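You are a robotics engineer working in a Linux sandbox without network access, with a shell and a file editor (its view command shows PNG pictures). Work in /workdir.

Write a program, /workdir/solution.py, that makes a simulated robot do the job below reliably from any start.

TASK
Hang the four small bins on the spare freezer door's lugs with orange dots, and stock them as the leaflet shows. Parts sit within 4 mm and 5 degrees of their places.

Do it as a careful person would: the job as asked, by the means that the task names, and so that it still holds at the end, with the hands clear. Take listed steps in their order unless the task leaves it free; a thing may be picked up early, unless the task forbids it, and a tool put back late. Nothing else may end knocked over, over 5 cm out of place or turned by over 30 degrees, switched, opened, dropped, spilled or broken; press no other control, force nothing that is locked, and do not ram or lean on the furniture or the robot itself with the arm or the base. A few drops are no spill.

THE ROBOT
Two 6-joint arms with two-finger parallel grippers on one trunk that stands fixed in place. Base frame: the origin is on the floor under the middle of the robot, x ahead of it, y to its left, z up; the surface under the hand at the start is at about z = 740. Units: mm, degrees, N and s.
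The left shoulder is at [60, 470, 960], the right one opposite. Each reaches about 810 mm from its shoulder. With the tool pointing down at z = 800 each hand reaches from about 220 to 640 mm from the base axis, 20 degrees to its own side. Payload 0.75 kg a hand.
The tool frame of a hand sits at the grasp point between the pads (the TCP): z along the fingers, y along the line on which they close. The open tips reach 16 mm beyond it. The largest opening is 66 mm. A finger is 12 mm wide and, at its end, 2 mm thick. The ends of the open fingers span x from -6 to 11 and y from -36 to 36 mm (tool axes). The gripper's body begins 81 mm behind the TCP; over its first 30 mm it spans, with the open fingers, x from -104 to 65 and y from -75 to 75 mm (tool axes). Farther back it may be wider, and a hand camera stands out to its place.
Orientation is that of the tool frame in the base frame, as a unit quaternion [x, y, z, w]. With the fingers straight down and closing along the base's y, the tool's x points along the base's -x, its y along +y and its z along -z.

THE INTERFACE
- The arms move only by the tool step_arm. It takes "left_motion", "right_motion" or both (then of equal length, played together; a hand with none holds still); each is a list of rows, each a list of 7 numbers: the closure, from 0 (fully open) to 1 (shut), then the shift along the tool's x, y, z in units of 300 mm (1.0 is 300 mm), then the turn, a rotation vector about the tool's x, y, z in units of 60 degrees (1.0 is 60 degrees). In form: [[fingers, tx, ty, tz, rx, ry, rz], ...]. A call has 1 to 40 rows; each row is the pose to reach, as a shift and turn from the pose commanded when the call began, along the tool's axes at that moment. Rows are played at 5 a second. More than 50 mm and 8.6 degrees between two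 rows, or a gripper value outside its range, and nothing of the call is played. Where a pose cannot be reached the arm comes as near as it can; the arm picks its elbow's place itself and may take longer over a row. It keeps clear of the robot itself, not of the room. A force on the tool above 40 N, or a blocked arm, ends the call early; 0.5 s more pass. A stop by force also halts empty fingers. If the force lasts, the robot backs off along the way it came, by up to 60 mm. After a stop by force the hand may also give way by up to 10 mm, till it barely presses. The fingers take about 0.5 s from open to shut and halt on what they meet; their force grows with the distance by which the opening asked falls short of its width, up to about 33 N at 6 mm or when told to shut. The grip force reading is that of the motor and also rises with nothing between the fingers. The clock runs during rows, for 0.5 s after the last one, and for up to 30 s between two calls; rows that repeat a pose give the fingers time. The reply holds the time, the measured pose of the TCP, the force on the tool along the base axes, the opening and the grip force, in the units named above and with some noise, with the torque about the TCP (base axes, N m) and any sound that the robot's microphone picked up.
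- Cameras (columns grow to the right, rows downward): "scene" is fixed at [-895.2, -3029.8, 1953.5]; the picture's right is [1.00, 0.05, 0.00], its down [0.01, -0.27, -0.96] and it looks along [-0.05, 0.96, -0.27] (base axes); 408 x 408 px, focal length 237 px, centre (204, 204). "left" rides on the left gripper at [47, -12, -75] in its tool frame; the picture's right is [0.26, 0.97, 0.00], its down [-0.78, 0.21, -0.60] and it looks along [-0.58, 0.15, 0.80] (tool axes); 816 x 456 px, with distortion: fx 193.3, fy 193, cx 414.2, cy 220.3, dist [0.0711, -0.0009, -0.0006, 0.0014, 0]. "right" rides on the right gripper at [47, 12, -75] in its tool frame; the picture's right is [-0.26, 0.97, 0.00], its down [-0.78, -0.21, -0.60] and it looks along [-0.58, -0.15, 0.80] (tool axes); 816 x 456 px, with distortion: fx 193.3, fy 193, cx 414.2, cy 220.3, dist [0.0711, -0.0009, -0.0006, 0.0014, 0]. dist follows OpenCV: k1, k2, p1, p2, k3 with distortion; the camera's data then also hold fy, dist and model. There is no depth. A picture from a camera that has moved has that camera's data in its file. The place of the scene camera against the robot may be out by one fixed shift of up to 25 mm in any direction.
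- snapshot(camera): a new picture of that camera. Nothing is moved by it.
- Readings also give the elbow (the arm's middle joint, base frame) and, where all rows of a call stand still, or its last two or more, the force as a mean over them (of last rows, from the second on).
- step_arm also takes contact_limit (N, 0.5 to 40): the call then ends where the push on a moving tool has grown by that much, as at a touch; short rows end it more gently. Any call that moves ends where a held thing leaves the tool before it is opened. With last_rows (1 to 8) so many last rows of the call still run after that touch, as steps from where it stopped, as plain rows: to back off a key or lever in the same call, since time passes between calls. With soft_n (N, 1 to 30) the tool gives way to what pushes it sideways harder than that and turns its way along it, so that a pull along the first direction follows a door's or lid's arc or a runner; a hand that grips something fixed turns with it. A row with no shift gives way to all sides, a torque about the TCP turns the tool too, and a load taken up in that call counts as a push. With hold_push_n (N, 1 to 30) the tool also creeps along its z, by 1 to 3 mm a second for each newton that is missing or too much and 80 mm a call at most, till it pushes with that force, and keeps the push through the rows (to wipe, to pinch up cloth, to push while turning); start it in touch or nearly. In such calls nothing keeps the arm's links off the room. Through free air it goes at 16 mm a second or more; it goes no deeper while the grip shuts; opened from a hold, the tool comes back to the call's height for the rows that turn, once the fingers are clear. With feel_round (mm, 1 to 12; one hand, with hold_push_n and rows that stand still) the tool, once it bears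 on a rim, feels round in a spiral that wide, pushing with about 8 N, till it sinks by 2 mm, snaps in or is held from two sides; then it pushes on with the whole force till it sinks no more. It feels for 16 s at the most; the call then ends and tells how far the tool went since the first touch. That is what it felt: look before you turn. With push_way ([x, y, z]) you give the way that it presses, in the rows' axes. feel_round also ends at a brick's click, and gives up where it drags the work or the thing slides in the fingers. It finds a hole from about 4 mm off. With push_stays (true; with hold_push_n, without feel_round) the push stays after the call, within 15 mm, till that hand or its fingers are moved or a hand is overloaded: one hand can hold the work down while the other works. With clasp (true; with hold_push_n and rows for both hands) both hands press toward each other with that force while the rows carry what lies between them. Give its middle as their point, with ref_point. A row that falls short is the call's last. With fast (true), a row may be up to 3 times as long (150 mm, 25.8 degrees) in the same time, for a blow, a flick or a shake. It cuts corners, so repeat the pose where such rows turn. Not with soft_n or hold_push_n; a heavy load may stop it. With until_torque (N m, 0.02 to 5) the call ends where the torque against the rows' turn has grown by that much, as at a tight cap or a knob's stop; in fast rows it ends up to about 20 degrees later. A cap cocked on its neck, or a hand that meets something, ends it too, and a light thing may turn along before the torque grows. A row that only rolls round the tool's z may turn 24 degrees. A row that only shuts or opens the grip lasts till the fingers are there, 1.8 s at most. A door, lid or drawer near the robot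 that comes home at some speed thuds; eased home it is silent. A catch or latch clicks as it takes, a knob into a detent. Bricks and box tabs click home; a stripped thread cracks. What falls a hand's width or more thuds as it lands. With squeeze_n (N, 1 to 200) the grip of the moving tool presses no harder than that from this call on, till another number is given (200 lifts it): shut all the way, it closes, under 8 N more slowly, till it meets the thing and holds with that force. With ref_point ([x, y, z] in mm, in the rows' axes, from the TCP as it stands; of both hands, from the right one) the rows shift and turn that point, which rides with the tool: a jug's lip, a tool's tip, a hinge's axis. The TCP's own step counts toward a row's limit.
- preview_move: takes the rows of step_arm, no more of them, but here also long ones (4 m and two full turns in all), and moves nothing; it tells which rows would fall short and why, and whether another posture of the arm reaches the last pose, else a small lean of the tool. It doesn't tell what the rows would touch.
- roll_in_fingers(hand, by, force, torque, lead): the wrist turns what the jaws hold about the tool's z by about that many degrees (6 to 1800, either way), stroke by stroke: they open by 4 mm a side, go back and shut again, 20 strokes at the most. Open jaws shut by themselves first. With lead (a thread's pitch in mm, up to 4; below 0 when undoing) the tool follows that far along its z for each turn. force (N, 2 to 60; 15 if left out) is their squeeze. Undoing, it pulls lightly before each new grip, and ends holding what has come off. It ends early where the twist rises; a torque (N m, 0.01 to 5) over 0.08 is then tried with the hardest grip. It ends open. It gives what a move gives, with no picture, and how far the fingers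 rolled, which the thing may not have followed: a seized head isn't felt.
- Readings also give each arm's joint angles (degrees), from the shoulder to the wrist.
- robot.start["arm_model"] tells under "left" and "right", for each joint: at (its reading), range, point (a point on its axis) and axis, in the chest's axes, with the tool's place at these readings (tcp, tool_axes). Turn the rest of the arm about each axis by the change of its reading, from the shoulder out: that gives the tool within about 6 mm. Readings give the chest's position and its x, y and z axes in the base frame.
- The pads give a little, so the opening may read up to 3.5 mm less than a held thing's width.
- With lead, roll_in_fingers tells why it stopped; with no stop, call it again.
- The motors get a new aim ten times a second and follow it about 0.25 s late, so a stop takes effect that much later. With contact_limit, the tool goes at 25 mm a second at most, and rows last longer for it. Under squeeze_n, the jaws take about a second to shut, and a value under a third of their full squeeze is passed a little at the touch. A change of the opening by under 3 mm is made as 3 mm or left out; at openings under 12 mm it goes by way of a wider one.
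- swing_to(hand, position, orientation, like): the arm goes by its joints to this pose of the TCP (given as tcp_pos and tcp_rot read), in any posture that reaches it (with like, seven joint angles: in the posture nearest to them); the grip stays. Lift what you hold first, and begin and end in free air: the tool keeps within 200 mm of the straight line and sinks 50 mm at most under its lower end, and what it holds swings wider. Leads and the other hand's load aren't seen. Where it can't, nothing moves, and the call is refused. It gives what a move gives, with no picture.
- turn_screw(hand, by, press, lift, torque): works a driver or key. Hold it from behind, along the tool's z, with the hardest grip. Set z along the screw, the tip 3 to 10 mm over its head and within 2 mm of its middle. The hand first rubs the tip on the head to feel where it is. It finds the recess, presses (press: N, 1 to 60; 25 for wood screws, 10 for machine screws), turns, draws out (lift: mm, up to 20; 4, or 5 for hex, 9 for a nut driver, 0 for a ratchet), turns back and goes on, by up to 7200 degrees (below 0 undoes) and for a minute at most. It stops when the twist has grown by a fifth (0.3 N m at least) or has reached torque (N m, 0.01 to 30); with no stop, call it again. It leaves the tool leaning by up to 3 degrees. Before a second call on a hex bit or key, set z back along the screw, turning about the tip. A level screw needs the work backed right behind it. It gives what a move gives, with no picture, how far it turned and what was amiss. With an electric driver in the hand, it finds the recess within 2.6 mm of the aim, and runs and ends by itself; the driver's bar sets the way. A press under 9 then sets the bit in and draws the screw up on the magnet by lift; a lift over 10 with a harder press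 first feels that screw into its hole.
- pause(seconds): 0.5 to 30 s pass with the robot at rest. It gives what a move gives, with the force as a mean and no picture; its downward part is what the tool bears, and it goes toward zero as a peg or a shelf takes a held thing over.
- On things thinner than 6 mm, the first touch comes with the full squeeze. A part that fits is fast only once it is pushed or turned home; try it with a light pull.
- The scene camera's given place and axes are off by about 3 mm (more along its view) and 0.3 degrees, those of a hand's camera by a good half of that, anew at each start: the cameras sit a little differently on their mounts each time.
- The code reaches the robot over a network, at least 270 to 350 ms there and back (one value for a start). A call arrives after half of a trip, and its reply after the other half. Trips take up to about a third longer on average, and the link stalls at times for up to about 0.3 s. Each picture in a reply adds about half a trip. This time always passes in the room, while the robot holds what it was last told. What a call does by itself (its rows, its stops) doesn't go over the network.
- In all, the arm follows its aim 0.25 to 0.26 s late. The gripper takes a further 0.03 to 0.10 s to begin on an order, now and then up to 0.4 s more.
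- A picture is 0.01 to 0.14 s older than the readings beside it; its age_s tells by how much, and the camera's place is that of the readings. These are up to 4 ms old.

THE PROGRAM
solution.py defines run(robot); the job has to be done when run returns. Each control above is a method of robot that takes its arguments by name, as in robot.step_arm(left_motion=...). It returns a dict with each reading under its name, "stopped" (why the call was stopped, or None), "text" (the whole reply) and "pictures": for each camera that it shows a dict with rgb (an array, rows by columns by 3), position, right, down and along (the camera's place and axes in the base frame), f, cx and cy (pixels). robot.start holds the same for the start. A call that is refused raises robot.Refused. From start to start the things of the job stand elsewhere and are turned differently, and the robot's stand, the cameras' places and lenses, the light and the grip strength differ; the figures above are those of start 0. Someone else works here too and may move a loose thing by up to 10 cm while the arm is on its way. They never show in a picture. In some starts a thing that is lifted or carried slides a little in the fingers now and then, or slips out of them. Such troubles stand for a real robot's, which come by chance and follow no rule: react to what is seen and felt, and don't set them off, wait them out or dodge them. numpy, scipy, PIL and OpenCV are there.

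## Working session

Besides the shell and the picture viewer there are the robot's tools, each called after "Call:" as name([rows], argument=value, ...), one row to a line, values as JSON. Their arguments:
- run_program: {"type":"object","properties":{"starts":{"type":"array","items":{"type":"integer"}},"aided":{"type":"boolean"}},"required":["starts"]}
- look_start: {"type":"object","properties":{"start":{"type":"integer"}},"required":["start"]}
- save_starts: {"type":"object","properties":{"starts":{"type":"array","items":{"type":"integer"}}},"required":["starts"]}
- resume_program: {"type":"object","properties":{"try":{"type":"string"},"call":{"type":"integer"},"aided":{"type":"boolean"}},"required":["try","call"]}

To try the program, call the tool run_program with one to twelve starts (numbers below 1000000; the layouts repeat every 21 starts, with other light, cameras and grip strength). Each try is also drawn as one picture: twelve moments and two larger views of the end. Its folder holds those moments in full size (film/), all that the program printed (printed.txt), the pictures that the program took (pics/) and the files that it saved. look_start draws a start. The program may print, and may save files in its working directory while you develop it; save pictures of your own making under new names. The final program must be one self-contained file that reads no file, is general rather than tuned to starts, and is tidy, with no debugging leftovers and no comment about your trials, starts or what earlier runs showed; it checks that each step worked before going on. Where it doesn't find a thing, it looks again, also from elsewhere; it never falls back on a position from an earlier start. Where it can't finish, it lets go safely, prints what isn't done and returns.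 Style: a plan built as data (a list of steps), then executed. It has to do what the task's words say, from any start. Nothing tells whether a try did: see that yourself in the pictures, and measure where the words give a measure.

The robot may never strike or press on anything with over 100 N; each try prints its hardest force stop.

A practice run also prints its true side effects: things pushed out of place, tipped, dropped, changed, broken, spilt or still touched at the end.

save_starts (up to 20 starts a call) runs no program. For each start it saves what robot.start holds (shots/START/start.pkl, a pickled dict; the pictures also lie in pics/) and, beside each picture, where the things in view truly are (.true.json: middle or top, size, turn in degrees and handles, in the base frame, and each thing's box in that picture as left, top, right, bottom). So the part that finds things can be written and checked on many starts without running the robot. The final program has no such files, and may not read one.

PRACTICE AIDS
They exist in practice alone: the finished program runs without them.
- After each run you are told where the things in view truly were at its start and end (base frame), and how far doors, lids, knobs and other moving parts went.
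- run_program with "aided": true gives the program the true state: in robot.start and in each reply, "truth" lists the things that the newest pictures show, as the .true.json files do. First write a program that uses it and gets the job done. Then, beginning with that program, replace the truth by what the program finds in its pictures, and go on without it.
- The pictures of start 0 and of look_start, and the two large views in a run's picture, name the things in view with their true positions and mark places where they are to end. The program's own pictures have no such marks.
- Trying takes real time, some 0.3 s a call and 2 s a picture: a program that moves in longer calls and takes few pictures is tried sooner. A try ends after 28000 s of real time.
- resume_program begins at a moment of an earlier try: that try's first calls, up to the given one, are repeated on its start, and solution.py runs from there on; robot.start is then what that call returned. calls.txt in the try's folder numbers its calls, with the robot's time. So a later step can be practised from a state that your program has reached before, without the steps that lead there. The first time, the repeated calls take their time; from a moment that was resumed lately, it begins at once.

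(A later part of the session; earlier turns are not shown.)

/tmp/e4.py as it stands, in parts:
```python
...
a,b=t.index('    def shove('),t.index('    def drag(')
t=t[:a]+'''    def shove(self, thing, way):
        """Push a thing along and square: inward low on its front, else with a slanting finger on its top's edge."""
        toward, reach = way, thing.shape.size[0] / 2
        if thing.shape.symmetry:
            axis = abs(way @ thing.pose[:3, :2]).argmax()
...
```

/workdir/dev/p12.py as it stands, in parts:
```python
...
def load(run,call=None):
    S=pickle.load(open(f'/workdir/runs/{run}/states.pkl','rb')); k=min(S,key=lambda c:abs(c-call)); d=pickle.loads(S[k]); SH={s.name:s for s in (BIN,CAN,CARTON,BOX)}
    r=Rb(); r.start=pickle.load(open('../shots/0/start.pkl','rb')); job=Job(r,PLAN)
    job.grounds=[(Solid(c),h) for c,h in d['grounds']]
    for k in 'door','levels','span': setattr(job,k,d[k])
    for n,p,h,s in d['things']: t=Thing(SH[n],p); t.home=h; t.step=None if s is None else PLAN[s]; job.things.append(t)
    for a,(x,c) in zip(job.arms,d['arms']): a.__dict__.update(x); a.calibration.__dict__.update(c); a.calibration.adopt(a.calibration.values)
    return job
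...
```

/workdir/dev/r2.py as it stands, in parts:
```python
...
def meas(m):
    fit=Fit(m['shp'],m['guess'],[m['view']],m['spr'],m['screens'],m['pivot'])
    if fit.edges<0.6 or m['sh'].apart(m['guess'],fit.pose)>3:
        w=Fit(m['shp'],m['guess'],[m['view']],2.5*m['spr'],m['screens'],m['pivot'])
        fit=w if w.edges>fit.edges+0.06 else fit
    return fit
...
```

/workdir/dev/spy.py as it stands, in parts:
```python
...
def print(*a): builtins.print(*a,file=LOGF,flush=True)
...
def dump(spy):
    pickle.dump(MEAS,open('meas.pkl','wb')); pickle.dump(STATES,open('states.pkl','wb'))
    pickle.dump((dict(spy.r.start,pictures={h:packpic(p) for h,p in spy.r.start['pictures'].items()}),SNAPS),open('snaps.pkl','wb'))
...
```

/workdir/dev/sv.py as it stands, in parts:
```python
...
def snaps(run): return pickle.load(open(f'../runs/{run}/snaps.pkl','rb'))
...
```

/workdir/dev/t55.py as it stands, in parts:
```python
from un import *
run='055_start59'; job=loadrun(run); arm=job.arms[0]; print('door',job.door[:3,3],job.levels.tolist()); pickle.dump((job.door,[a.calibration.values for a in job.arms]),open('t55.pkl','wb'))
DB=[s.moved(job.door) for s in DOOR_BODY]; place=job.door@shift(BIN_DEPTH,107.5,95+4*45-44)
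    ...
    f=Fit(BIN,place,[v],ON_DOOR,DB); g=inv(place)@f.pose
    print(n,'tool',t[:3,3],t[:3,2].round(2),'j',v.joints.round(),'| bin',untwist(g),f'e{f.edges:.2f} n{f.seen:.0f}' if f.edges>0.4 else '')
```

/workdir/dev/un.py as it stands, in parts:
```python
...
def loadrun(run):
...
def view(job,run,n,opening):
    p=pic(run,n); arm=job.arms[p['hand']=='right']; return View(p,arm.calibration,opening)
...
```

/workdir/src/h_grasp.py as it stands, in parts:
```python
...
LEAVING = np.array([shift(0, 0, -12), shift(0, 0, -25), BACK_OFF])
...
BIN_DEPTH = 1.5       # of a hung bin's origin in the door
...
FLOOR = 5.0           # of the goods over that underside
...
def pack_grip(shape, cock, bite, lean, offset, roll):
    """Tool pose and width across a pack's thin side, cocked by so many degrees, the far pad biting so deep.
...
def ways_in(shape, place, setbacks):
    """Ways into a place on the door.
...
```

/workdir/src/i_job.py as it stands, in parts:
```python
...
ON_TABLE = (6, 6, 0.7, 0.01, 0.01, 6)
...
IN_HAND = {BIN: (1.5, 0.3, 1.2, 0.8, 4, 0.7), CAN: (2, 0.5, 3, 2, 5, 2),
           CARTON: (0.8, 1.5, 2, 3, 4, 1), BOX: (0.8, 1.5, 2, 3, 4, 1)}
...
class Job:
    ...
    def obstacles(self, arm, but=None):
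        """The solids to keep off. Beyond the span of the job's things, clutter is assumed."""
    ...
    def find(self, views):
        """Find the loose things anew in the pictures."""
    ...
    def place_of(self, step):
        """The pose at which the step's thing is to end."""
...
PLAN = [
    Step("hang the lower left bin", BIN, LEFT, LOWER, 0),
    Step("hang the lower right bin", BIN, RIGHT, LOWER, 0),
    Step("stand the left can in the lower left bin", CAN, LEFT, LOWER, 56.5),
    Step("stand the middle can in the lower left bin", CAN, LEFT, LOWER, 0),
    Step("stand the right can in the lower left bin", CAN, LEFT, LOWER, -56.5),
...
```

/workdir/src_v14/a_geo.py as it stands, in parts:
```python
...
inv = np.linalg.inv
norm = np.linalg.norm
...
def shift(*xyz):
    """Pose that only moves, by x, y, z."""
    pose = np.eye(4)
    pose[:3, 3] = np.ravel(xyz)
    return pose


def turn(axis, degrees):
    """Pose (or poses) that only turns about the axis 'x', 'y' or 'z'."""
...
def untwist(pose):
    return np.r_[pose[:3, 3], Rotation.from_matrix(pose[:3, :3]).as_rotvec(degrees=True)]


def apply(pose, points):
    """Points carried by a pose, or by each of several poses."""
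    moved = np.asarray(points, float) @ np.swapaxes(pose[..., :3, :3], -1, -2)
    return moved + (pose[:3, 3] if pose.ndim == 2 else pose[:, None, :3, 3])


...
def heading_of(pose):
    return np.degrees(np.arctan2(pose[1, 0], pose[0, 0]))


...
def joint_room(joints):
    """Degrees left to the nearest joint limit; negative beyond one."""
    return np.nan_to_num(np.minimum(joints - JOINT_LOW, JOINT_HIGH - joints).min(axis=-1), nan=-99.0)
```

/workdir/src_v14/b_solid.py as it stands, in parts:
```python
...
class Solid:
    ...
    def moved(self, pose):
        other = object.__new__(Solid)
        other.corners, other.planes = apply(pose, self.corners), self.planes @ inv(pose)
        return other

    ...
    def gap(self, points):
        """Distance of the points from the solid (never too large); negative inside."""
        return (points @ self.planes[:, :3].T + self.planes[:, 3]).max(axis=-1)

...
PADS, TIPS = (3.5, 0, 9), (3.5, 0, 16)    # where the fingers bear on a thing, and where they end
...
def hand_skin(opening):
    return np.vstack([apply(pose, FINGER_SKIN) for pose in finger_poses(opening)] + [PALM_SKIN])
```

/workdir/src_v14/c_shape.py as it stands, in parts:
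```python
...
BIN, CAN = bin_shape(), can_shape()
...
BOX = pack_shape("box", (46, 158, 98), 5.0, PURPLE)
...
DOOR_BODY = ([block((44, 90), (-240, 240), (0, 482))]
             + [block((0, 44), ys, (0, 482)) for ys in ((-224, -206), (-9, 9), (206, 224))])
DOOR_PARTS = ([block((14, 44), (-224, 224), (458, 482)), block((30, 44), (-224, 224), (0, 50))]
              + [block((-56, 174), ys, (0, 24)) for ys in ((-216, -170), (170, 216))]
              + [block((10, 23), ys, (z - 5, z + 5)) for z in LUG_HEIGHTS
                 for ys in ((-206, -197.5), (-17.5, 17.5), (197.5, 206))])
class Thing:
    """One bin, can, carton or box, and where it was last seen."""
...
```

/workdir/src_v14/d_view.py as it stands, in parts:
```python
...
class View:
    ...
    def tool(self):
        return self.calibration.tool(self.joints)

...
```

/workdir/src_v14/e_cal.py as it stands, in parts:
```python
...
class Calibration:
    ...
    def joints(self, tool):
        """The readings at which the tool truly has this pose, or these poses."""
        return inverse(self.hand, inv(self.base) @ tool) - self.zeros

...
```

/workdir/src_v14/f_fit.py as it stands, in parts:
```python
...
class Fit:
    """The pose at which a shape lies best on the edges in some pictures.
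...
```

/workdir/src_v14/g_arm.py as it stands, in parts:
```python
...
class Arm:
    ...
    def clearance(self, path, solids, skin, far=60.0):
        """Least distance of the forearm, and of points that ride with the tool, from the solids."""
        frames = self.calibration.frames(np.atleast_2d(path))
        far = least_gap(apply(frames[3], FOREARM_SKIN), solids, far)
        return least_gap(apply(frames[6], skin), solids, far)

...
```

View /workdir/pics/m.png

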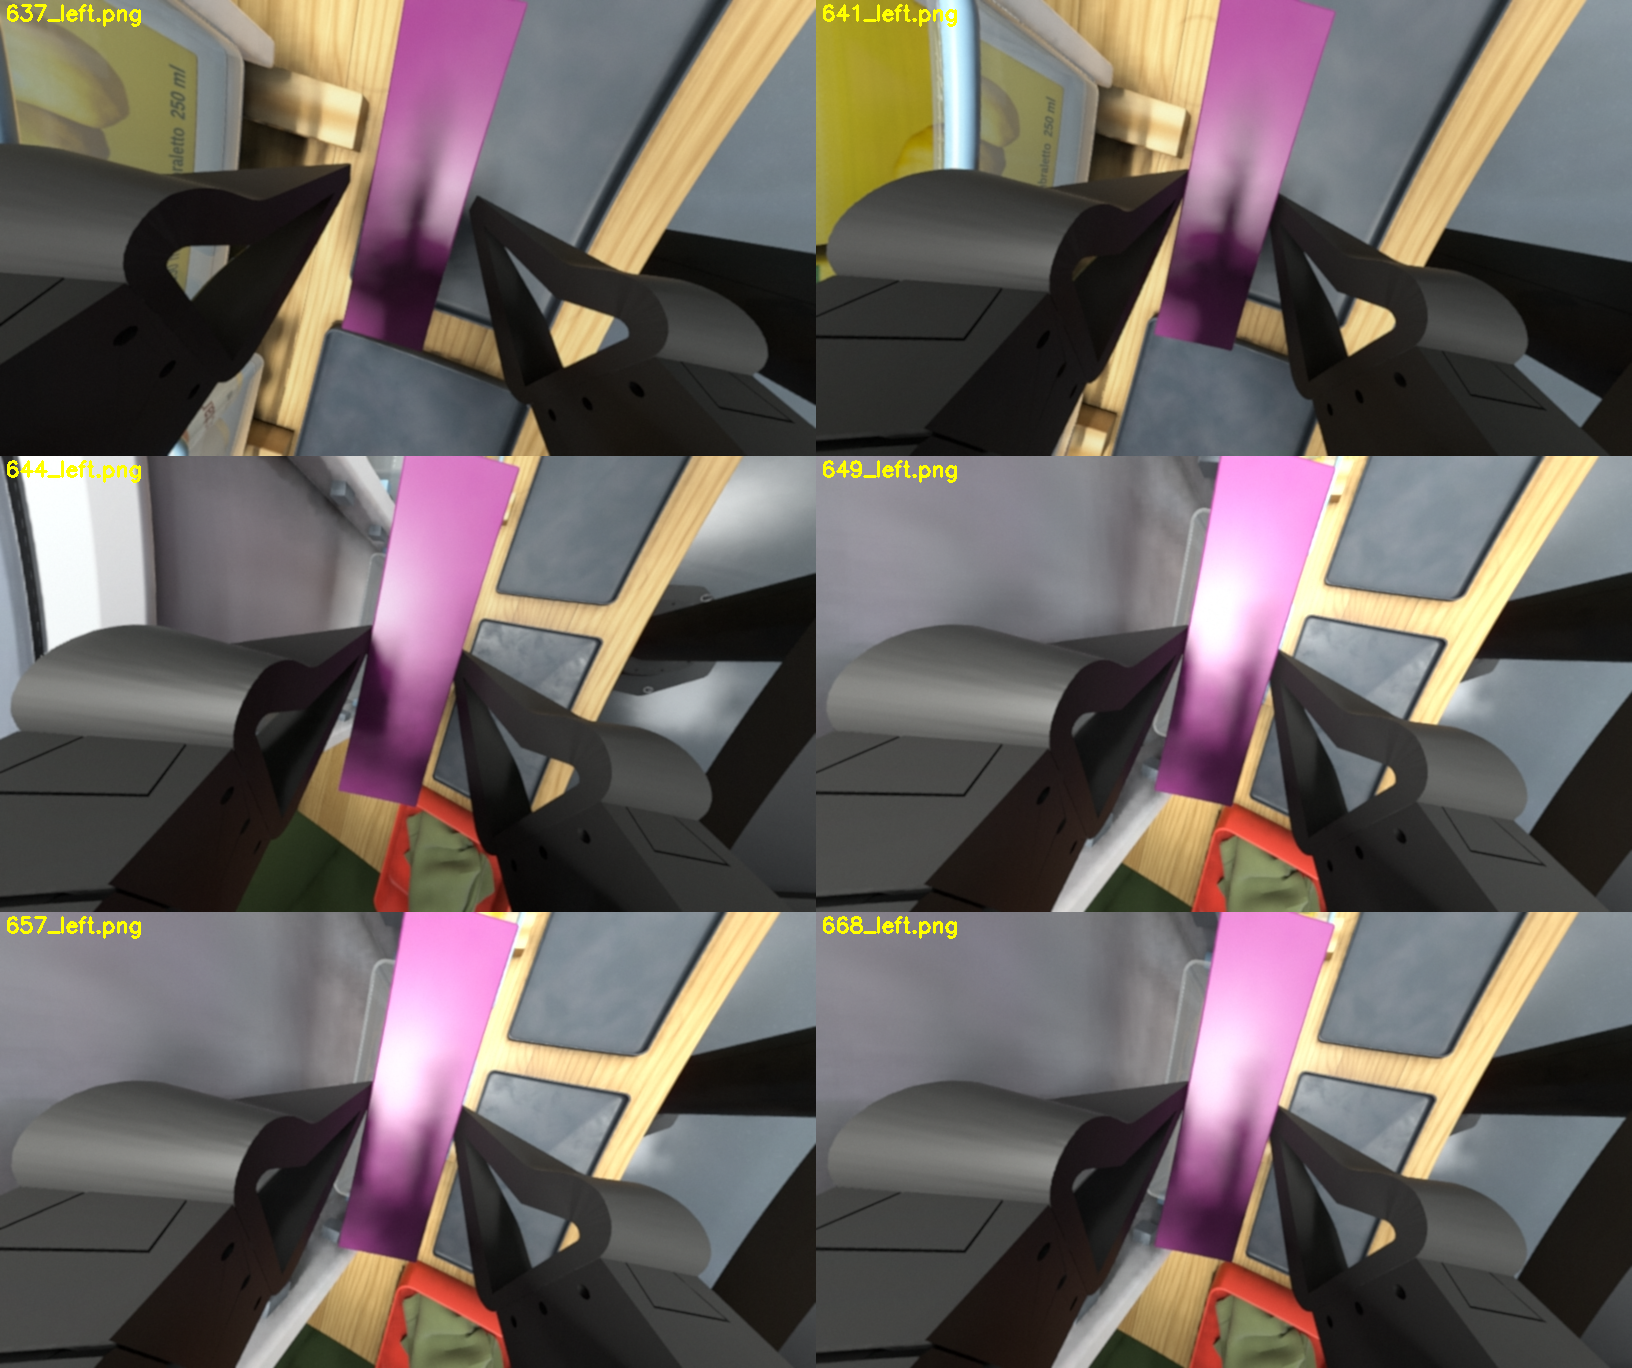

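```bash
cd /workdir/dev; cat > t59.py <<'E'
from un import *
run='055_start59'; job=loadrun(run); arm=job.arms[0]; print('door',job.door[:3,3],job.levels.tolist())
job.find(job.views); box=[t for t in job.things if t.shape is BOX][0]
DB=[s.moved(job.door) for s in DOOR_BODY]; placeb=job.door@shift(BIN_DEPTH,107.5,95+4*45-44); place=placeb@shift(0,0,FLOOR)
print('place',place[:3,3],'box',box.pose[:3,3],heading_of(box.pose))
pose=box.pose
for n in 635,637:
    v=view(job,run,n,66.); f=Fit(BOX,pose,[v],ON_TABLE,DB); pose=f.pose; print(n,pose[:3,3],heading_of(pose),f.edges)
if abs(heading_of(pose))>90: pose=pose@turn('z',180)
t=arm.calibration.tool(v.joints); hold=inv(t)@pose; print('grasp',inv(hold)[:3,3],inv(hold)[:3,2].round(2))
for n in 641,644,649,655,657,668,673,678,686,696,699,710,718,730:
    v=view(job,run,n,47.); t=arm.calibration.tool(v.joints)
    p=t@hold; f=Fit(BOX.gripped,p,[v],IN_HAND[BOX],DB,p@shift(apply(inv(hold),PADS))); hold=inv(t)@f.pose
    g=inv(place)@f.pose
    c=apply(g,[(-23,79,0),(-23,-79,0),(23,79,0),(23,-79,0)])
    print(n,'box',untwist(g),f'e{f.edges:.2f}','grasp',inv(hold)[:3,3],inv(hold)[:3,2].round(2),'corners',c[0],c[1])
E
python3 t59.py; grep -A8 "stand the box" /workdir/runs/054_start18/log.txt | head -5;  awk '/stand the box/{f=1} f' /workdir/runs/054_start18/log.txt | cut -c1-170 | head -30
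```

```text
door [626. 108. 740.] [[0, 4], [1, 5]]
place [627.5 215.5 976. ] box [499.3 -43.  743.8] 1.9739727066287833
635 [498.5 -43.8 743.9] 2.1094367495911572 0.9611650485436893
637 [498.7 -43.5 743.6] 2.051230296538078 0.8910951884009247
grasp [ -0.5   5.7 101.1] [ 0.2 -0.4 -0.9]
641 box [-119.8 -260.9 -207.8   -0.6   -5.1    2.1] e0.92 grasp [ -1.2   4.4 100.2] [ 0.1 -0.4 -0.9] corners [-145.5 -182.9 -210.9] [-139.8 -340.7 -208.9]
644 box [-47.9  -2.   80.6   0.1 -22.    0. ] e0.92 grasp [ -0.9   4.6 100.2] [ 0.1 -0.4 -0.9] corners [-69.3  77.   72.2] [-69.1 -81.   71.9]
649 box [  1.2  -2.1  15.3  -0.  -15.8   0.1] e0.90 grasp [ -1.    4.6 100.2] [ 0.1 -0.4 -0.9] corners [-21.1  76.8   9. ] [-20.8 -81.2   9.1]
655 box [  1.7  -3.2   4.5   0.1 -14.7  -0.1] e0.94 grasp [ -0.9   4.5 100.2] [ 0.1 -0.4 -0.9] corners [-20.5  75.9  -1.1] [-20.6 -82.1  -1.4]
657 box [  2.5  -2.3  10.4   0.2 -15.6   0.1] e0.92 grasp [ -0.8   4.6 100.4] [ 0.1 -0.4 -0.9] corners [-19.9  76.7   4.5] [-19.5 -81.3   4. ]
668 box [  0.3  -4.3   9.6  -0.4 -14.6  -0.2] e0.93 grasp [ -0.8   4.6 100.4] [ 0.1 -0.4 -0.9] corners [-21.6  74.8   3.2] [-22.3 -83.2   4.3]
673 box [  0.7  -1.7  16.   -0.1 -15.8  -0.2] e0.91 grasp [ -0.8   4.6 100.7] [ 0.1 -0.4 -0.9] corners [-21.   77.4   9.6] [-21.8 -80.6   9.8]
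678 box [  1.3  -3.5   4.4   0.2 -14.8  -0.3] e0.94 grasp [ -0.8   4.7 100.7] [ 0.1 -0.4 -0.9] corners [-20.7  75.7  -1.1] [-21.3 -82.3  -1.8]
686 box [  0.   -4.1  14.1  -0.3 -15.6  -0.4] e0.94 grasp [ -0.8   4.7 100.7] [ 0.1 -0.4 -0.9] corners [-21.4  75.    7.5] [-22.8 -83.    8.3]
696 box [  0.5  -0.5  11.1   0.1 -15.4  -0.5] e0.93 grasp [ -0.7   4.7 100.7] [ 0.1 -0.4 -0.9] corners [-21.   78.7   5.3] [-22.4 -79.3   4.8]
699 box [  1.3  -1.9  12.1  -0.1 -15.3  -0.2] e0.93 grasp [ -0.7   4.7 100.7] [ 0.1 -0.4 -0.9] corners [-20.6  77.2   5.9] [-21.1 -80.8   6.2]
710 box [  1.7   1.7   7.7   0.2 -15.4  -0.4] e0.93 grasp [ -0.7   4.7 100.8] [ 0.1 -0.4 -0.9] corners [-20.   80.9   2. ] [-20.9 -77.1   1.2]
718 box [  4.4   1.9   8.7  -0.5 -16.   -0.6] e0.88 grasp [ -0.5   4.5 101.4] [ 0.1 -0.4 -0.9] corners [-16.7  81.1   1.8] [-18.6 -76.8   2.8]
730 box [-43.3  -5.2 101.1   4.2 -29.3   1. ] e0.95 grasp [ -0.1   4.5 101.3] [ 0.  -0.5 -0.9] corners [-66.1  73.6  95.1] [-60.7 -83.9  84.6]
# stand the box in the upper left bin t1530 call607
  move left v1.3 from[495. -53.] hd3 tcp[ -3.  -1. 101.] z[ 0.2 -0.5 -0.9] x[ 0.1  0.9 -0.5]
 610 pick true[495. -53. 793.] yaw3 tilt0/0 err[-0.3  1.2  0.8] dyaw-0.6 tilt0.0 e0.85 c0.86 n87 op65.7 d0.9
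   settle 0 tries miss 1.9 [ 0.2 -1.6  2.9] bias [-0.1 -0.1  0.4 -0.  -0.1 -0.2]
 612 pick true[495. -53. 793.] yaw3 tilt0/0 err[-0.  -0.3  0.4] dyaw-0.3 tilt0.1 e0.96 c0.80 n82 op65.7 d1.5
# stand the box in the upper left bin t1530 call607
  move left v1.3 from[495. -53.] hd3 tcp[ -3.  -1. 101.] z[ 0.2 -0.5 -0.9] x[ 0.1  0.9 -0.5]
 610 pick true[495. -53. 793.] yaw3 tilt0/0 err[-0.3  1.2  0.8] dyaw-0.6 tilt0.0 e0.85 c0.86 n87 op65.7 d0.9
   settle 0 tries miss 1.9 [ 0.2 -1.6  2.9] bias [-0.1 -0.1  0.4 -0.  -0.1 -0.2]
 612 pick true[495. -53. 793.] yaw3 tilt0/0 err[-0.  -0.3  0.4] dyaw-0.3 tilt0.1 e0.96 c0.80 n82 op65.7 d1.5
   settle 6 tries miss 1.6 [-0.4  1.3 -0.9] bias [-0.1 -0.5  0.9  0.1 -0.3 -0.2]
 621 pick true[494. -52. 817.] yaw2 tilt1/1 err[ 0.4 -0.4  0.2] dyaw0.3 tilt0.3 e0.91 c0.77 n74 op45.8 d1.0
 624 carry true[ 561.  222. 1100.] yaw0 tilt21/11 err[-0.5 -1.3  0.7] dyaw0.5 tilt20.0 e0.96 c0.82 n73 op45.8 d0.7
 630 set_down true[ 616.  224. 1036.] yaw-1 tilt15/8 err[-0.1 -0.3  0.7] dyaw-0.1 tilt15.2 e0.91 c0.82 n72 op45.8 d1.4
   settle 5 tries miss 0.5 [-0.   0.5 -0.6] bias [-0.1 -0.3  0.5 -0.1  0.  -0.2]
 639 set_down true[ 614.  222. 1027.] yaw0 tilt13/8 err[ 0.3 -0.   0.3] dyaw-0.4 tilt12.7 e0.89 c0.84 n73 op45.6 d0.4
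    down true[ 614.  222. 1027.] yaw0 tilt13/8 err[ 0.3 -0.   0.3] dyaw-0.4 tilt12.7 j3 54
    open true[ 617.  222. 1024.] yaw-1 tilt2/2 err[-2.3  0.3  3.4] dyaw0.6 tilt12.7 j3 53
   WATCH 644 box [ 617.  222. 1024.] -91.0 2 11
 644 check true[ 617.  222. 1024.] yaw-1 tilt2/1 err[0.2 0.4 0.7] dyaw0.3 tilt2.0 e0.91 c0.87 n78 op64.7 d10.4
  shove left v2.6 cost1.4 z [ 0.4  0.  -0.9] x [0.9 0.  0.4] stroke [ 4.9 -0.1  0. ]
 648 reach_for true[ 617.  222. 1024.] yaw-1 tilt2/1 err[0.3 0.5 1. ] dyaw0.4 tilt1.5 e0.94 c0.85 n81 op65.9 d0.1
 654 shove true[ 618.  222. 1024.] yaw-1 tilt2/1 err[0.7 0.4 1.1] dyaw0.6 tilt2.2 e0.85 c0.87 n77 op0.0 d1.4
 656 shove true[ 620.  222. 1024.] yaw0 tilt2/1 err[0.7 0.5 1.1] dyaw-0.0 tilt2.2 e0.90 c0.86 n76 op0.0 d2.0
 658 shove true[ 623.  222. 1025.] yaw0 tilt2/1 err[0.4 0.4 0.2] dyaw-0.3 tilt2.2 e0.92 c0.87 n76 op0.0 d2.7
 660 shove true[ 628.  222. 1025.] yaw0 tilt2/1 err[0.8 0.3 0.6] dyaw0.1 tilt2.3 e0.92 c0.87 n76 op0.0 d5.4
 664 check true[ 628.  222. 1025.] yaw0 tilt2/1 err[0.1 0.5 0.5] dyaw0.1 tilt1.6 e0.90 c0.87 n71 op65.7 d0.9
All bins are hung and stocked.
end t 1671.0 door [626. 120. 740.] [[0, 4], [1, 5]] [np.float64(1.8), np.float64(0.8), np.float64(1.6), np.float64(1.4), np.float64(0.5), np.float64(0.8), np.float64(3.5)
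```

```bash
cd /workdir/dev; cat ../src/b_solid.py | sed -n 55,105p; cat >> t59.py <<'E'
print()
parts=[s.moved(job.door) for s in DOOR_BODY+DOOR_PARTS]
for n in 644,649,655,657,668,673,678,686,696,699,710,718:
    v=view(job,run,n,47.); t=arm.calibration.tool(v.joints); sk=hand_skin(47); P=apply(t,sk)
    gs=[s.gap(P).min() for s in parts]; k=int(np.argmin(gs)); i=parts[k].gap(P).argmin()
    print(n,'room',round(arm.clearance(v.joints,parts,sk),1),'part',k,'pt',sk[i],P[i])
E
python3 t59.py | tail -13
```

```text
        return np.maximum(enter, 0) < np.where(rate > 0, share, 1).min(axis=-1).clip(max=1)


def block(x, y, z):
    """Box between the given pairs of bounds."""
    return Solid(list(itertools.product(x, y, z)))


def rod(a, b, radius, sides=12):
    """Prism round the line from a to b."""
    across = np.linalg.svd([np.subtract(b, a)])[2][1:]
    angles = np.arange(sides) * 2 * np.pi / sides
    ring = radius * np.c_[np.cos(angles), np.sin(angles)] @ across
    return Solid(np.vstack([ring + a, ring + b]))


def least_gap(points, solids, far=60.0):
    """Smallest distance between the points and the solids, up to far."""
    points = points.reshape(-1, 3)
    low, high = points.min(axis=0), points.max(axis=0)
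    for solid in solids:
        start, end = solid.corners.min(axis=0) - max(far, 0), solid.corners.max(axis=0) + max(far, 0)
        if (start < high).all() and (end > low).all():
            near = points[((points > start) & (points < end)).all(axis=1)]
            if len(near):
                far = min(far, solid.gap(near).min())
    return far


# The hand, in the tool's frame. A finger's y counts outward from the inner face of its tip.
FULL_OPENING = 66.0
FINGER = [Solid([(x, y, z) for x, ys, z in [(-2, (0, 2.5), 16), (9, (0, 2.5), 16), (18, (4.5, 20.5), -39),
                                            (-16, (4.5,), -39), (-23, (25.5,), -46),
                                            (-22, (6.5, 26), -60), (19, (6.5, 25), -60)] for y in ys]),
          Solid([(x, y, z) for xs, z in [((0, 18), -41), ((0, 25), -49), ((-22, 25), -57),
                                         ((-22, 19), -81)] for x in xs for y in (6.5, 25)])]
PALM = [block((-30, 30), (-75, 75), (-111, -81)), block((30, 66), (-34, 34), (-110, -68)),
        block((-104, -30), (-24, 24), (-145, -88)), block((-38, 38), (-36, 36), (-225, -111))]
PADS, TIPS = (3.5, 0, 9), (3.5, 0, 16)    # where the fingers bear on a thing, and where they end
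FINGER_SKIN = np.vstack([FINGER[0].skin(8), FINGER[1].skin(16)])
PALM_SKIN = np.vstack([part.skin(17) for part in PALM])
FOREARM_SKIN = rod((0, 0, 0), (0, 0, 100), 40, 6).skin(35)


def finger_poses(opening):
    return [shift(0, side * opening / 2, 0) @ np.diag([1.0, side, 1, 1]) for side in (1, -1)]


@functools.lru_cache(64)
def hand_skin(opening):
    return np.vstack([apply(pose, FINGER_SKIN) for pose in finger_poses(opening)] + [PALM_SKIN])

644 room 48.7 part 3 pt [-30. -75. -81.] [ 577.3  280.2 1238.2]
649 room 2.5 part 4 pt [ 30. -75. -81.] [ 637.5  225.7 1195.5]
655 room 3.0 part 4 pt [  -7.5  -75.  -111. ] [ 637.8  271.  1195. ]
657 room 2.9 part 4 pt [ -22.5  -75.  -111. ] [ 637.6  285.4 1195.1]
668 room 1.6 part 4 pt [ 22.5 -75.  -96. ] [ 638.4  238.4 1198.8]
673 room 2.0 part 4 pt [ 30. -75. -81.] [ 638.6  226.5 1196. ]
678 room 3.3 part 4 pt [  -7.5  -75.  -111. ] [ 638.7  270.8 1194.7]
686 room 2.0 part 4 pt [  7.5 -75.  -96. ] [ 638.   252.1 1197.3]
696 room 2.6 part 4 pt [ 22.5 -75.  -96. ] [ 637.4  240.5 1200.5]
699 room 1.8 part 4 pt [ 22.5 -75.  -96. ] [ 638.2  240.1 1201.4]
710 room 1.1 part 4 pt [ 22.5 -75.  -96. ] [ 638.9  242.3 1197.1]
718 room -1.1 part 4 pt [  -7.5  -75.  -111. ] [ 641.2  276.5 1199.1]
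```

```bash
cd /workdir/runs; for d in 046* 047* 049* 054*; do [ -f $d/log.txt ] || continue; echo "$d: $(awk '/stand the box/{f=1} f' $d/log.txt | grep -E 'move ' | sed 's/from.*tcp/tcp/; s/ x\[.*//; s/  */ /g' | tr '\n' ';') setdowns $(awk '/stand the box/{f=1} f' $d/log.txt | grep -c ' set_down ') fails $(awk '/stand the box/{f=1} f' $d/log.txt | grep -c 'settle 6') $(awk '/stand the box/{f=1} f' $d/log.txt | grep ' open true' | tail -1| cut -c9-50) nudges $(awk '/stand the box/{f=1} f' $d/log.txt | grep -c ' reach_for ')"; done | cut -c1-260
```

```text
046_start10:  setdowns 0 fails 0  nudges 0
046_start13:  move left v1.5 tcp[ -3. -1. 101.] z[ 0.2 -0.5 -0.9]; setdowns 3 fails 3  true[ 622.  223. 1028.] yaw0 tilt12/7 err nudges 1
046_start18:  move left v1.3 tcp[ -3. -1. 101.] z[ 0.2 -0.5 -0.9]; setdowns 2 fails 1  true[ 623.  222. 1026.] yaw0 tilt8/5 err[ nudges 0
046_start19:  move left v1.9 tcp[-2. 5. 98.] z[ 0.2 -0.4 -0.9]; setdowns 1 fails 0  true[ 624.  222. 1025.] yaw0 tilt2/1 err[ nudges 2
046_start2:  move left v1.2 tcp[ -3. -1. 101.] z[ 0.2 -0.5 -0.9]; setdowns 1 fails 0  true[ 627.  222. 1028.] yaw0 tilt12/7 err nudges 0
046_start6:  move left v0.4 tcp[ -3. -1. 101.] z[ 0.2 -0.5 -0.9]; setdowns 1 fails 1  true[ 623.  220. 1027.] yaw0 tilt9/6 err[ nudges 0
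047_start21:  move left v1.2 tcp[ -3. -1. 101.] z[ 0.2 -0.5 -0.9]; setdowns 8 fails 2  true[ 626.  220. 1025.] yaw3 tilt2/1 err[ nudges 1
047_start22:  move left v1.3 tcp[ -3. -1. 101.] z[ 0.2 -0.5 -0.9]; setdowns 2 fails 0  true[ 618.  223. 1024.] yaw0 tilt2/1 err[ nudges 2
047_start23:  move left v1.3 tcp[ -3. -1. 101.] z[ 0.2 -0.5 -0.9]; move left v3.0 tcp[ -3. -4. 101.] z[ 0.2 -0.3 -0.9]; setdowns 12 fails 5  true[ 623.  222. 1026.] yaw0 tilt8/6 err[ nudges 0
047_start24:  setdowns 0 fails 0  nudges 0
047_start25:  move left v1.8 tcp[-2. 5. 98.] z[ 0.2 -0.4 -0.9]; setdowns 6 fails 5  true[ 622.  221. 1028.] yaw0 tilt13/8 err nudges 1
047_start26:  move left v1.2 tcp[ -3. -1. 101.] z[ 0.2 -0.5 -0.9]; setdowns 2 fails 1  true[ 627.  224. 1025.] yaw1 tilt2/1 err[ nudges 2
047_start27:  move left v0.3 tcp[ -3. -1. 101.] z[ 0.2 -0.5 -0.9]; setdowns 2 fails 0  true[ 622.  222. 1026.] yaw0 tilt8/5 err[ nudges 1
047_start28:  move left v1.8 tcp[-2. 5. 98.] z[ 0.2 -0.4 -0.9]; move left v2.1 tcp[ -3. -2. 101.] z[ 0.2 -0.4 -0.9]; setdowns 2 fails 0  true[ 616.  223. 1024.] yaw0 tilt2/1 err[ nudges 1
047_start29:  move left v1.7 tcp[ -3. -1. 101.] z[ 0.2 -0.5 -0.9]; setdowns 2 fails 1  true[ 629.  224. 1025.] yaw-1 tilt2/2 err nudges 2
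047_start30:  move left v1.9 tcp[-2. 5. 98.] z[ 0.2 -0.4 -0.9]; setdowns 8 fails 6  true[ 621.  221. 1028.] yaw0 tilt13/8 err nudges 1
047_start31:  move left v2.8 tcp[ -3. -4. 101.] z[ 0.2 -0.3 -0.9]; setdowns 2 fails 2  true[ 621.  274. 1026.] yaw0 tilt6/4 err[ nudges 3
047_start38:  move left v1.9 tcp[-2. 5. 98.] z[ 0.2 -0.4 -0.9]; move left v1.6 tcp[ -3. -1. 101.] z[ 0.2 -0.5 -0.9]; setdowns 2 fails 0  true[ 632.  222. 1025.] yaw0 tilt2/2 err[ nudges 1
049_start32:  move left v1.2 tcp[ -3. -1. 101.] z[ 0.2 -0.5 -0.9]; setdowns 8 fails 3  true[ 619.  221. 1024.] yaw0 tilt2/1 err[ nudges 1
049_start33:  move right v11.0 tcp[-0. 6. 87.] z[ 0. 0.2 -1. ]; move left v3.1 tcp[ -3. -4. 101.] z[ 0.2 -0.3 -0.9]; setdowns 4 fails 0  true[ 619.  221. 1024.] yaw0 tilt2/1 err[ nudges 1
049_start34:  move left v1.6 tcp[ -3. -1. 101.] z[ 0.2 -0.5 -0.9]; setdowns 2 fails 0  true[ 628.  222. 1025.] yaw0 tilt2/1 err[ nudges 0
049_start35:  move left v1.1 tcp[ -3. -1. 101.] z[ 0.2 -0.5 -0.9]; setdowns 8 fails 0  true[ 618.  223. 1024.] yaw-1 tilt2/1 err nudges 1
049_start36:  move left v1.9 tcp[-2. 5. 98.] z[ 0.2 -0.4 -0.9]; setdowns 4 fails 1  true[ 625.  224. 1025.] yaw0 tilt2/1 err[ nudges 1
049_start37:  move left v1.7 tcp[ -3. -1. 101.] z[ 0.2 -0.5 -0.9]; setdowns 4 fails 2  true[ 622.  222. 1026.] yaw0 tilt8/5 err[ nudges 0
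049_start39:  move left v1.3 tcp[ -3. -1. 101.] z[ 0.2 -0.5 -0.9]; setdowns 2 fails 1  true[ 627.  221. 1025.] yaw0 tilt2/1 err[ nudges 0
049_start40:  move left v1.9 tcp[-2. 5. 98.] z[ 0.2 -0.4 -0.9]; setdowns 2 fails 0  true[ 622.  222. 1026.] yaw0 tilt5/4 err[ nudges 1
049_start43:  move left v1.3 tcp[ -3. -1. 101.] z[ 0.2 -0.5 -0.9]; setdowns 4 fails 2  true[ 622.  222. 1024.] yaw1 tilt2/1 err[ nudges 1
049_start45:  move left v1.4 tcp[ -3. -1. 101.] z[ 0.2 -0.5 -0.9]; setdowns 2 fails 0  true[ 622.  222. 1027.] yaw0 tilt9/6 err[ nudges 0
049_start46:  move left v1.8 tcp[-2. 5. 98.] z[ 0.2 -0.4 -0.9]; setdowns 12 fails 4  true[ 625.  218. 1025.] yaw2 tilt2/1 err[ nudges 4
049_start47:  move left v1.2 tcp[ -3. -1. 101.] z[ 0.2 -0.5 -0.9]; setdowns 4 fails 1  true[ 621.  224. 1027.] yaw-1 tilt9/6 err nudges 0
054_start18:  move left v1.3 tcp[ -3. -1. 101.] z[ 0.2 -0.5 -0.9]; setdowns 2 fails 1  true[ 617.  222. 1024.] yaw-1 tilt2/2 err nudges 1
054_start20:  move left v1.1 tcp[ -3. -1. 101.] z[ 0.2 -0.5 -0.9]; setdowns 4 fails 1  true[ 623.  222. 1028.] yaw0 tilt8/8 err[ nudges 0
054_start22:  move left v1.2 tcp[ -3. -1. 101.] z[ 0.2 -0.5 -0.9]; setdowns 4 fails 0  true[ 620.  224. 1026.] yaw0 tilt9/5 err[ nudges 0
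054_start24:  move left v1.4 tcp[ -3. -1. 101.] z[ 0.2 -0.5 -0.9]; move left v1.7 tcp[ -3. -1. 101.] z[ 0.2 -0.5 -0.9]; setdowns 2 fails 0  true[ 622.  225. 1024.] yaw0 tilt2/1 err[ nudges 1
054_start25:  move left v1.8 tcp[-2. 5. 98.] z[ 0.2 -0.4 -0.9]; setdowns 2 fails 0  true[ 621.  223. 1026.] yaw-1 tilt8/6 err nudges 0
054_start49:  move left v1.8 tcp[-2. 5. 98.] z[ 0.2 -0.4 -0.9]; setdowns 2 fails 0  true[ 618.  222. 1024.] yaw0 tilt2/1 err[ nudges 1
054_start50:  move left v1.7 tcp[ -3. -1. 101.] z[ 0.2 -0.5 -0.9]; setdowns 2 fails 0  true[ 627.  224. 1025.] yaw-1 tilt2/1 err nudges 1
054_start52:  move left v2.8 tcp[ -3. -4. 101.] z[ 0.2 -0.3 -0.9]; setdowns 6 fails 2  true[ 627.  274. 1025.] yaw0 tilt2/1 err[ nudges 0
```

```bash
cd /workdir/dev; cat > t59b.py <<'E'
from un import *
run='055_start59'; job=loadrun(run); arm=job.arms[0]
job.find(job.views); box=[t for t in job.things if t.shape is BOX][0]
job.things=[box]
for step in PLAN[:-1]:
    if step.shape is BIN: t=Thing(BIN,job.place_of(step)); t.step=step; job.things.append(t)
for step in PLAN[:-1]:
    if step.shape is not BIN: t=Thing(step.shape,job.place_of(step)); t.step=step; job.things.append(t)
pickle.dump((job.door,job.levels,job.span,[(t.shape.name,t.pose,PLAN.index(t.step) if t.step else None) for t in job.things],[a.calibration.values for a in job.arms]),open('t59.pkl','wb'))
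place=job.place_of(PLAN[-1]); ways=ways_in(BOX,place,0); solids=job.obstacles(arm,box)
print([round(w.cost,1) for w in ways])
for cock in 7,12:
  for roll in 90,-90:
    for lean in range(-60,61,10):
        tool,w=pack_grip(BOX,cock,10,lean,0,roll); out=[]
        for way in ways[::2]:
            tools=np.array(way.poses[::-1])@tool; tools=np.concatenate([tools,tools[:1]@LEAVING])
            p=arm.calibration.joints(tools); lim=np.fmin(joint_room(p),p[:,2]-28).min()
            out.append(f'{arm.clearance(p,solids,hand_skin(62),20):5.1f}/{lim:3.0f}' if lim>-5 else '    -    ')
        if any('/' in o for o in out): print(cock,roll,lean,tool[:3,2].round(2),' '.join(out))
E
python3 t59b.py
```

```text
[np.float64(1.6), np.float64(1.8), np.float64(2.0), np.float64(6.0), np.float64(13.9), np.float64(19.6), np.float64(25.4), np.float64(31.2), np.float64(37.1), np.float64(43.0), np.float64(49.0)]
7 90 0 [ 0.1  0.  -1. ]     -         -         -       7.7/ -2  13.1/  8  15.0/ 15
7 90 10 [ 0.1 -0.2 -1. ]     -         -       4.4/  4   7.7/ 12  11.6/ 18  14.4/ 23
7 90 20 [ 0.1 -0.3 -0.9]  -6.1/  0   0.3/ 11   4.3/ 17   7.7/ 23  11.2/ 27  14.3/ 32
7 90 30 [ 0.1 -0.5 -0.9]  -6.1/ 14   0.6/ 21   2.9/ 26   4.3/ 30   6.4/ 34  10.3/ 37
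7 90 40 [ 0.1 -0.6 -0.8]  -8.9/ 23  -8.5/ 28  -8.5/ 32  -6.9/ 35  -5.9/ 38  -0.9/ 39
7 90 50 [ 0.1 -0.8 -0.6]  -8.5/ 28  -8.5/ 33  -8.5/ 35  -8.5/ 38  -8.5/ 40  -8.5/ 42
7 90 60 [ 0.1 -0.9 -0.5]  -8.8/ 31  -8.8/ 35  -8.8/ 37  -8.8/ 38  -8.8/ 39  -8.8/ 40
7 -90 -10 [ 0.1  0.2 -1. ]     -         -         -         -         -      14.4/ -1
7 -90 0 [ 0.1  0.  -1. ]     -         -         -       7.7/ -5  13.1/  6  15.0/ 14
7 -90 10 [ 0.1 -0.2 -1. ]     -       0.3/ -4   4.4/  6   7.7/ 14  11.1/ 20  15.1/ 25
7 -90 20 [ 0.1 -0.3 -0.9]  -6.1/  3   1.2/ 13   4.2/ 19   7.9/ 24  11.4/ 29  14.5/ 33
7 -90 30 [ 0.1 -0.5 -0.9]  -6.0/ 16  -1.7/ 22  -1.7/ 27  -1.0/ 31   3.0/ 35   5.4/ 38
7 -90 40 [ 0.1 -0.6 -0.8]  -8.8/ 24  -6.6/ 29  -6.6/ 33  -6.6/ 35  -5.8/ 38  -4.6/ 39
7 -90 50 [ 0.1 -0.8 -0.6]  -8.9/ 29  -8.9/ 33  -8.9/ 36  -8.9/ 38  -8.1/ 40  -8.1/ 42
7 -90 60 [ 0.1 -0.9 -0.5]  -9.0/ 32  -9.0/ 35  -9.0/ 36  -9.0/ 37  -9.0/ 38  -9.0/ 39
12 90 -10 [ 0.2  0.2 -1. ]     -         -         -      14.3/ -1  15.2/  8  14.0/ 15
12 90 0 [ 0.2  0.  -1. ]     -       8.1/  2  12.3/ 10  14.2/ 17  14.4/ 22  13.2/ 27
12 90 10 [ 0.2 -0.2 -1. ]   2.0/  5   8.0/ 14  10.9/ 20  14.8/ 25  15.2/ 30  14.0/ 34
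12 90 20 [ 0.2 -0.3 -0.9]   2.1/ 18   8.0/ 24  10.9/ 29  14.3/ 33  15.6/ 36  14.5/ 34
12 90 30 [ 0.2 -0.5 -0.8]   1.1/ 26   4.3/ 31   5.9/ 35   9.8/ 38  12.0/ 34  14.5/ 31
12 90 40 [ 0.2 -0.6 -0.8]  -8.5/ 31  -6.9/ 35  -6.9/ 38  -1.8/ 38   0.8/ 35   3.3/ 33
12 90 50 [ 0.1 -0.8 -0.6]  -8.5/ 34  -8.5/ 38  -8.5/ 40  -8.5/ 42  -8.5/ 40  -8.3/ 38
12 90 60 [ 0.1 -0.9 -0.5]  -8.8/ 36  -8.8/ 38  -8.8/ 39  -8.8/ 40  -8.6/ 39  -8.6/ 36
12 -90 -20 [ 0.2  0.3 -0.9]     -         -         -         -         -      14.5/ -4
12 -90 -10 [ 0.2  0.2 -1. ]     -         -         -      14.8/  2  15.2/ 11  14.0/ 17
12 -90 0 [ 0.2  0.  -1. ]     -       8.1/ -0  12.3/  9  14.2/ 15  14.4/ 21  13.2/ 26
12 -90 10 [ 0.2 -0.2 -1. ]   2.1/  7   7.7/ 16  11.0/ 21  14.3/ 26  15.2/ 31  14.0/ 35
12 -90 20 [ 0.2 -0.3 -0.9]   1.8/ 19   7.9/ 25  11.3/ 30  14.3/ 34  15.6/ 37  14.5/ 33
12 -90 30 [ 0.2 -0.5 -0.8]  -2.1/ 27  -1.6/ 32   2.3/ 35   4.8/ 37  10.2/ 34  10.8/ 31
12 -90 40 [ 0.2 -0.6 -0.8]  -6.6/ 32  -6.6/ 36  -6.6/ 39  -4.6/ 38  -3.8/ 36  -1.2/ 33
12 -90 50 [ 0.1 -0.8 -0.6]  -8.9/ 35  -8.9/ 38  -8.9/ 41  -8.1/ 42  -8.1/ 40  -8.1/ 38
12 -90 60 [ 0.1 -0.9 -0.5]  -9.0/ 35  -9.0/ 37  -9.0/ 38  -9.0/ 39  -9.0/ 40  -8.1/ 41
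```

```bash
cd /workdir/dev; cat > tf.py <<'E'
import sys,glob,pickle,numpy as np,collections,os
np.set_printoptions(suppress=True,precision=0,linewidth=200)
D=collections.defaultdict(list); rows=[]
for d in sorted(glob.glob('/workdir/runs/04[679]*')+glob.glob('/workdir/runs/054*')):
    if not os.path.exists(d+'/meas.pkl'): continue
    M=pickle.load(open(d+'/meas.pkl','rb')); S={s['n']:s for s in pickle.load(open(d+'/snaps.pkl','rb'))[1]}
    box=[]
    for m in M:
        s=S.get(m['n'])
        if not s or not s['prev']: continue
        f=np.array(s['prev'][m['hand']+'_wrist_force'])
        D[m['shape'],m['tag']].append(np.linalg.norm(f))
        if m['shape']=='box' and m['tag']=='set_down': box.append(f)
    print(d[-11:],*box[:12])
for k,v in sorted(D.items()): print(k,len(v),np.percentile(v,[10,50,90,99,100]))
E
python3 tf.py
```

```text
046_start10
046_start13 [-24.   7. -14.] [12. -5.  1.] [ 2. -2. -4.]
046_start18 [13. -3. -0.] [10. -4.  0.]
046_start19 [-2.  1. -7.]
/046_start2 [ 7. -3. -1.]
/046_start6 [-0.  1. -5.]
047_start21 [ 7. -2. -0.] [ 8. -2.  6.] [-21.   6. -15.] [-3.  1. -2.] [10. -4. -0.] [ 6. -2.  3.] [-12.   2.  -8.] [ 8. -3.  6.]
047_start22 [-11.   4. -11.] [-6.  2. -4.]
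047_start23 [-1.  1. -7.] [-8.  3. -3.] [-10.   4. -11.] [ 5. -2.  3.] [11. -6.  3.] [ 7. -4.  4.] [11. -7.  4.] [ 2. -2.  0.] [ -9.   4. -10.] [ 3. -1. -1.] [-7.  4. -8.] [ 8. -2.  4.]
047_start24
047_start25 [-6.  2. -4.] [-11.   3.  -5.] [-20.   5. -17.] [ 8. -4.  2.] [-6.  1. -9.] [ 4. -1.  0.]
047_start26 [ 4. -1. -3.] [-5.  1. -5.]
047_start27 [-8.  3. -9.] [ 5. -1.  2.]
047_start28 [ 7. -3. -2.] [ 8. -2.  1.]
047_start29 [ -9.   2. -11.] [-10.   3.  -8.]
047_start30 [-16.   4. -10.] [-20.   6.  -7.] [12. -6.  4.] [ 3. -3. -0.] [14. -3. -2.] [-8.  3. -8.] [ 3. -2. -4.] [-0. -0. -4.]
047_start31 [ 2. -0. -5.] [-6.  2. -6.]
047_start38 [ 4. -0. -3.] [ 6. -3.  3.]
049_start32 [ 6. -2. -2.] [-1.  0. -0.] [-1.  0. -6.] [ 4. -4.  0.] [14. -5.  2.] [ 9. -4.  2.] [ 4. -2. -6.] [11. -3.  3.]
049_start33 [ 6. -2. -1.] [ 6. -4. -1.] [-12.   5. -12.] [-20.   8. -12.]
049_start34 [12. -4.  1.] [-3.  2. -3.]
049_start35 [ 2. -1. -3.] [ 0. -1. -0.] [ 2. -2. -3.] [ 4. -1.  0.] [-2.  2. -7.] [ 1.  1. -0.] [ 1.  1. -4.] [-4.  1. -5.]
049_start36 [ 6. -2. -3.] [ 0. -0. -1.] [ 3. -2. -4.] [-6.  3. -6.]
049_start37 [ 2.  0. -3.] [-3.  2. -4.] [-3.  1. -7.] [ 2. -1. -2.]
049_start39 [-10.   1. -10.] [-12.   4.  -6.]
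049_start40 [ 1.  0. -6.] [11. -3.  4.]
049_start43 [ 4. -1. -3.] [-13.   3.  -6.] [-2. -2. -5.] [ 6. -3.  0.]
049_start45 [ 0.  0. -6.] [12. -4.  5.]
049_start46 [-3.  1. -7.] [-2. -0. -4.] [ 0.  0. -6.] [-6.  2. -5.] [ 6. -3. -2.] [15. -5.  6.] [13. -3.  1.] [1. 0. 1.] [ 4. -1. -2.] [ 3. -2.  2.] [ 5. -2. -4.] [2. 1. 3.]
049_start47 [ 3. -1. -4.] [ 3. -1. -2.] [-0. -1. -4.] [-2.  0. -3.]
054_start18 [-8.  2. -8.] [ 6. -1. -0.]
054_start20 [ 2. -0. -4.] [ 3. -1. -1.] [-12.   4. -11.] [11. -4.  4.]
054_start22 [-8.  3. -8.] [-3.  0. -4.] [-5.  2. -8.] [-12.   3.  -8.]
054_start24 [-6.  2. -8.] [ 8. -4.  1.]
054_start25 [-8.  2. -9.] [-4.  1. -2.]
054_start49 [-6.  3. -9.] [-3.  1. -2.]
054_start50 [ 0.  1. -4.] [-4.  1. -5.]
054_start52 [-4.  2. -7.] [ 4. -1.  0.] [10. -4.  1.] [ 6. -2.  2.] [-5.  1. -9.] [-2.  0. -3.]
('bin', 'carry') 248 [ 2.  4.  9. 12. 13.]
('bin', 'check') 232 [ 2.  4. 10. 13. 16.]
('bin', 'clear_hands') 3 [5. 6. 7. 7. 7.]
('bin', 'hang') 189 [ 2.  6. 14. 19. 21.]
('bin', 'inspect') 1 [15. 15. 15. 15. 15.]
('bin', 'pick') 717 [ 1.  3.  5.  8. 16.]
('box', 'carry') 44 [ 4.  6. 11. 13. 13.]
('box', 'check') 70 [ 2.  6. 13. 17. 17.]
('box', 'clear_hands') 1 [4. 4. 4. 4. 4.]
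('box', 'pick') 123 [ 2.  7. 14. 17. 18.]
('box', 'reach_for') 32 [ 3.  6. 13. 16. 16.]
('box', 'set_down') 136 [ 4.  7. 15. 27. 29.]
('box', 'shove') 60 [ 3.  9. 15. 17. 17.]
('can', 'carry') 133 [ 3.  4.  8. 10. 11.]
('can', 'check') 166 [ 2.  4.  8. 13. 14.]
('can', 'check-nb') 115 [ 2.  4.  8. 12. 13.]
('can', 'clear_hands') 3 [5. 7. 7. 8. 8.]
('can', 'pick') 395 [ 2.  4.  9. 14. 19.]
('can', 'reach_for') 38 [2. 3. 7. 9. 9.]
('can', 'set_down') 292 [ 3.  4. 10. 15. 15.]
('can', 'shove') 11 [1. 4. 8. 8. 8.]
('carton', 'carry') 170 [ 3.  5. 12. 15. 16.]
('carton', 'check') 237 [ 2.  5. 12. 17. 19.]
('carton', 'check-nb') 70 [ 2.  6. 13. 17. 18.]
('carton', 'clear_hands') 16 [ 3.  7. 12. 12. 12.]
('carton', 'inspect') 5 [2. 2. 7. 8. 8.]
('carton', 'pick') 506 [ 1.  4.  9. 13. 16.]
('carton', 'reach_for') 77 [ 1.  4. 10. 14. 14.]
('carton', 'set_down') 332 [ 4. 11. 20. 23. 26.]
('carton', 'shove') 408 [ 2.  7. 17. 20. 23.]
```

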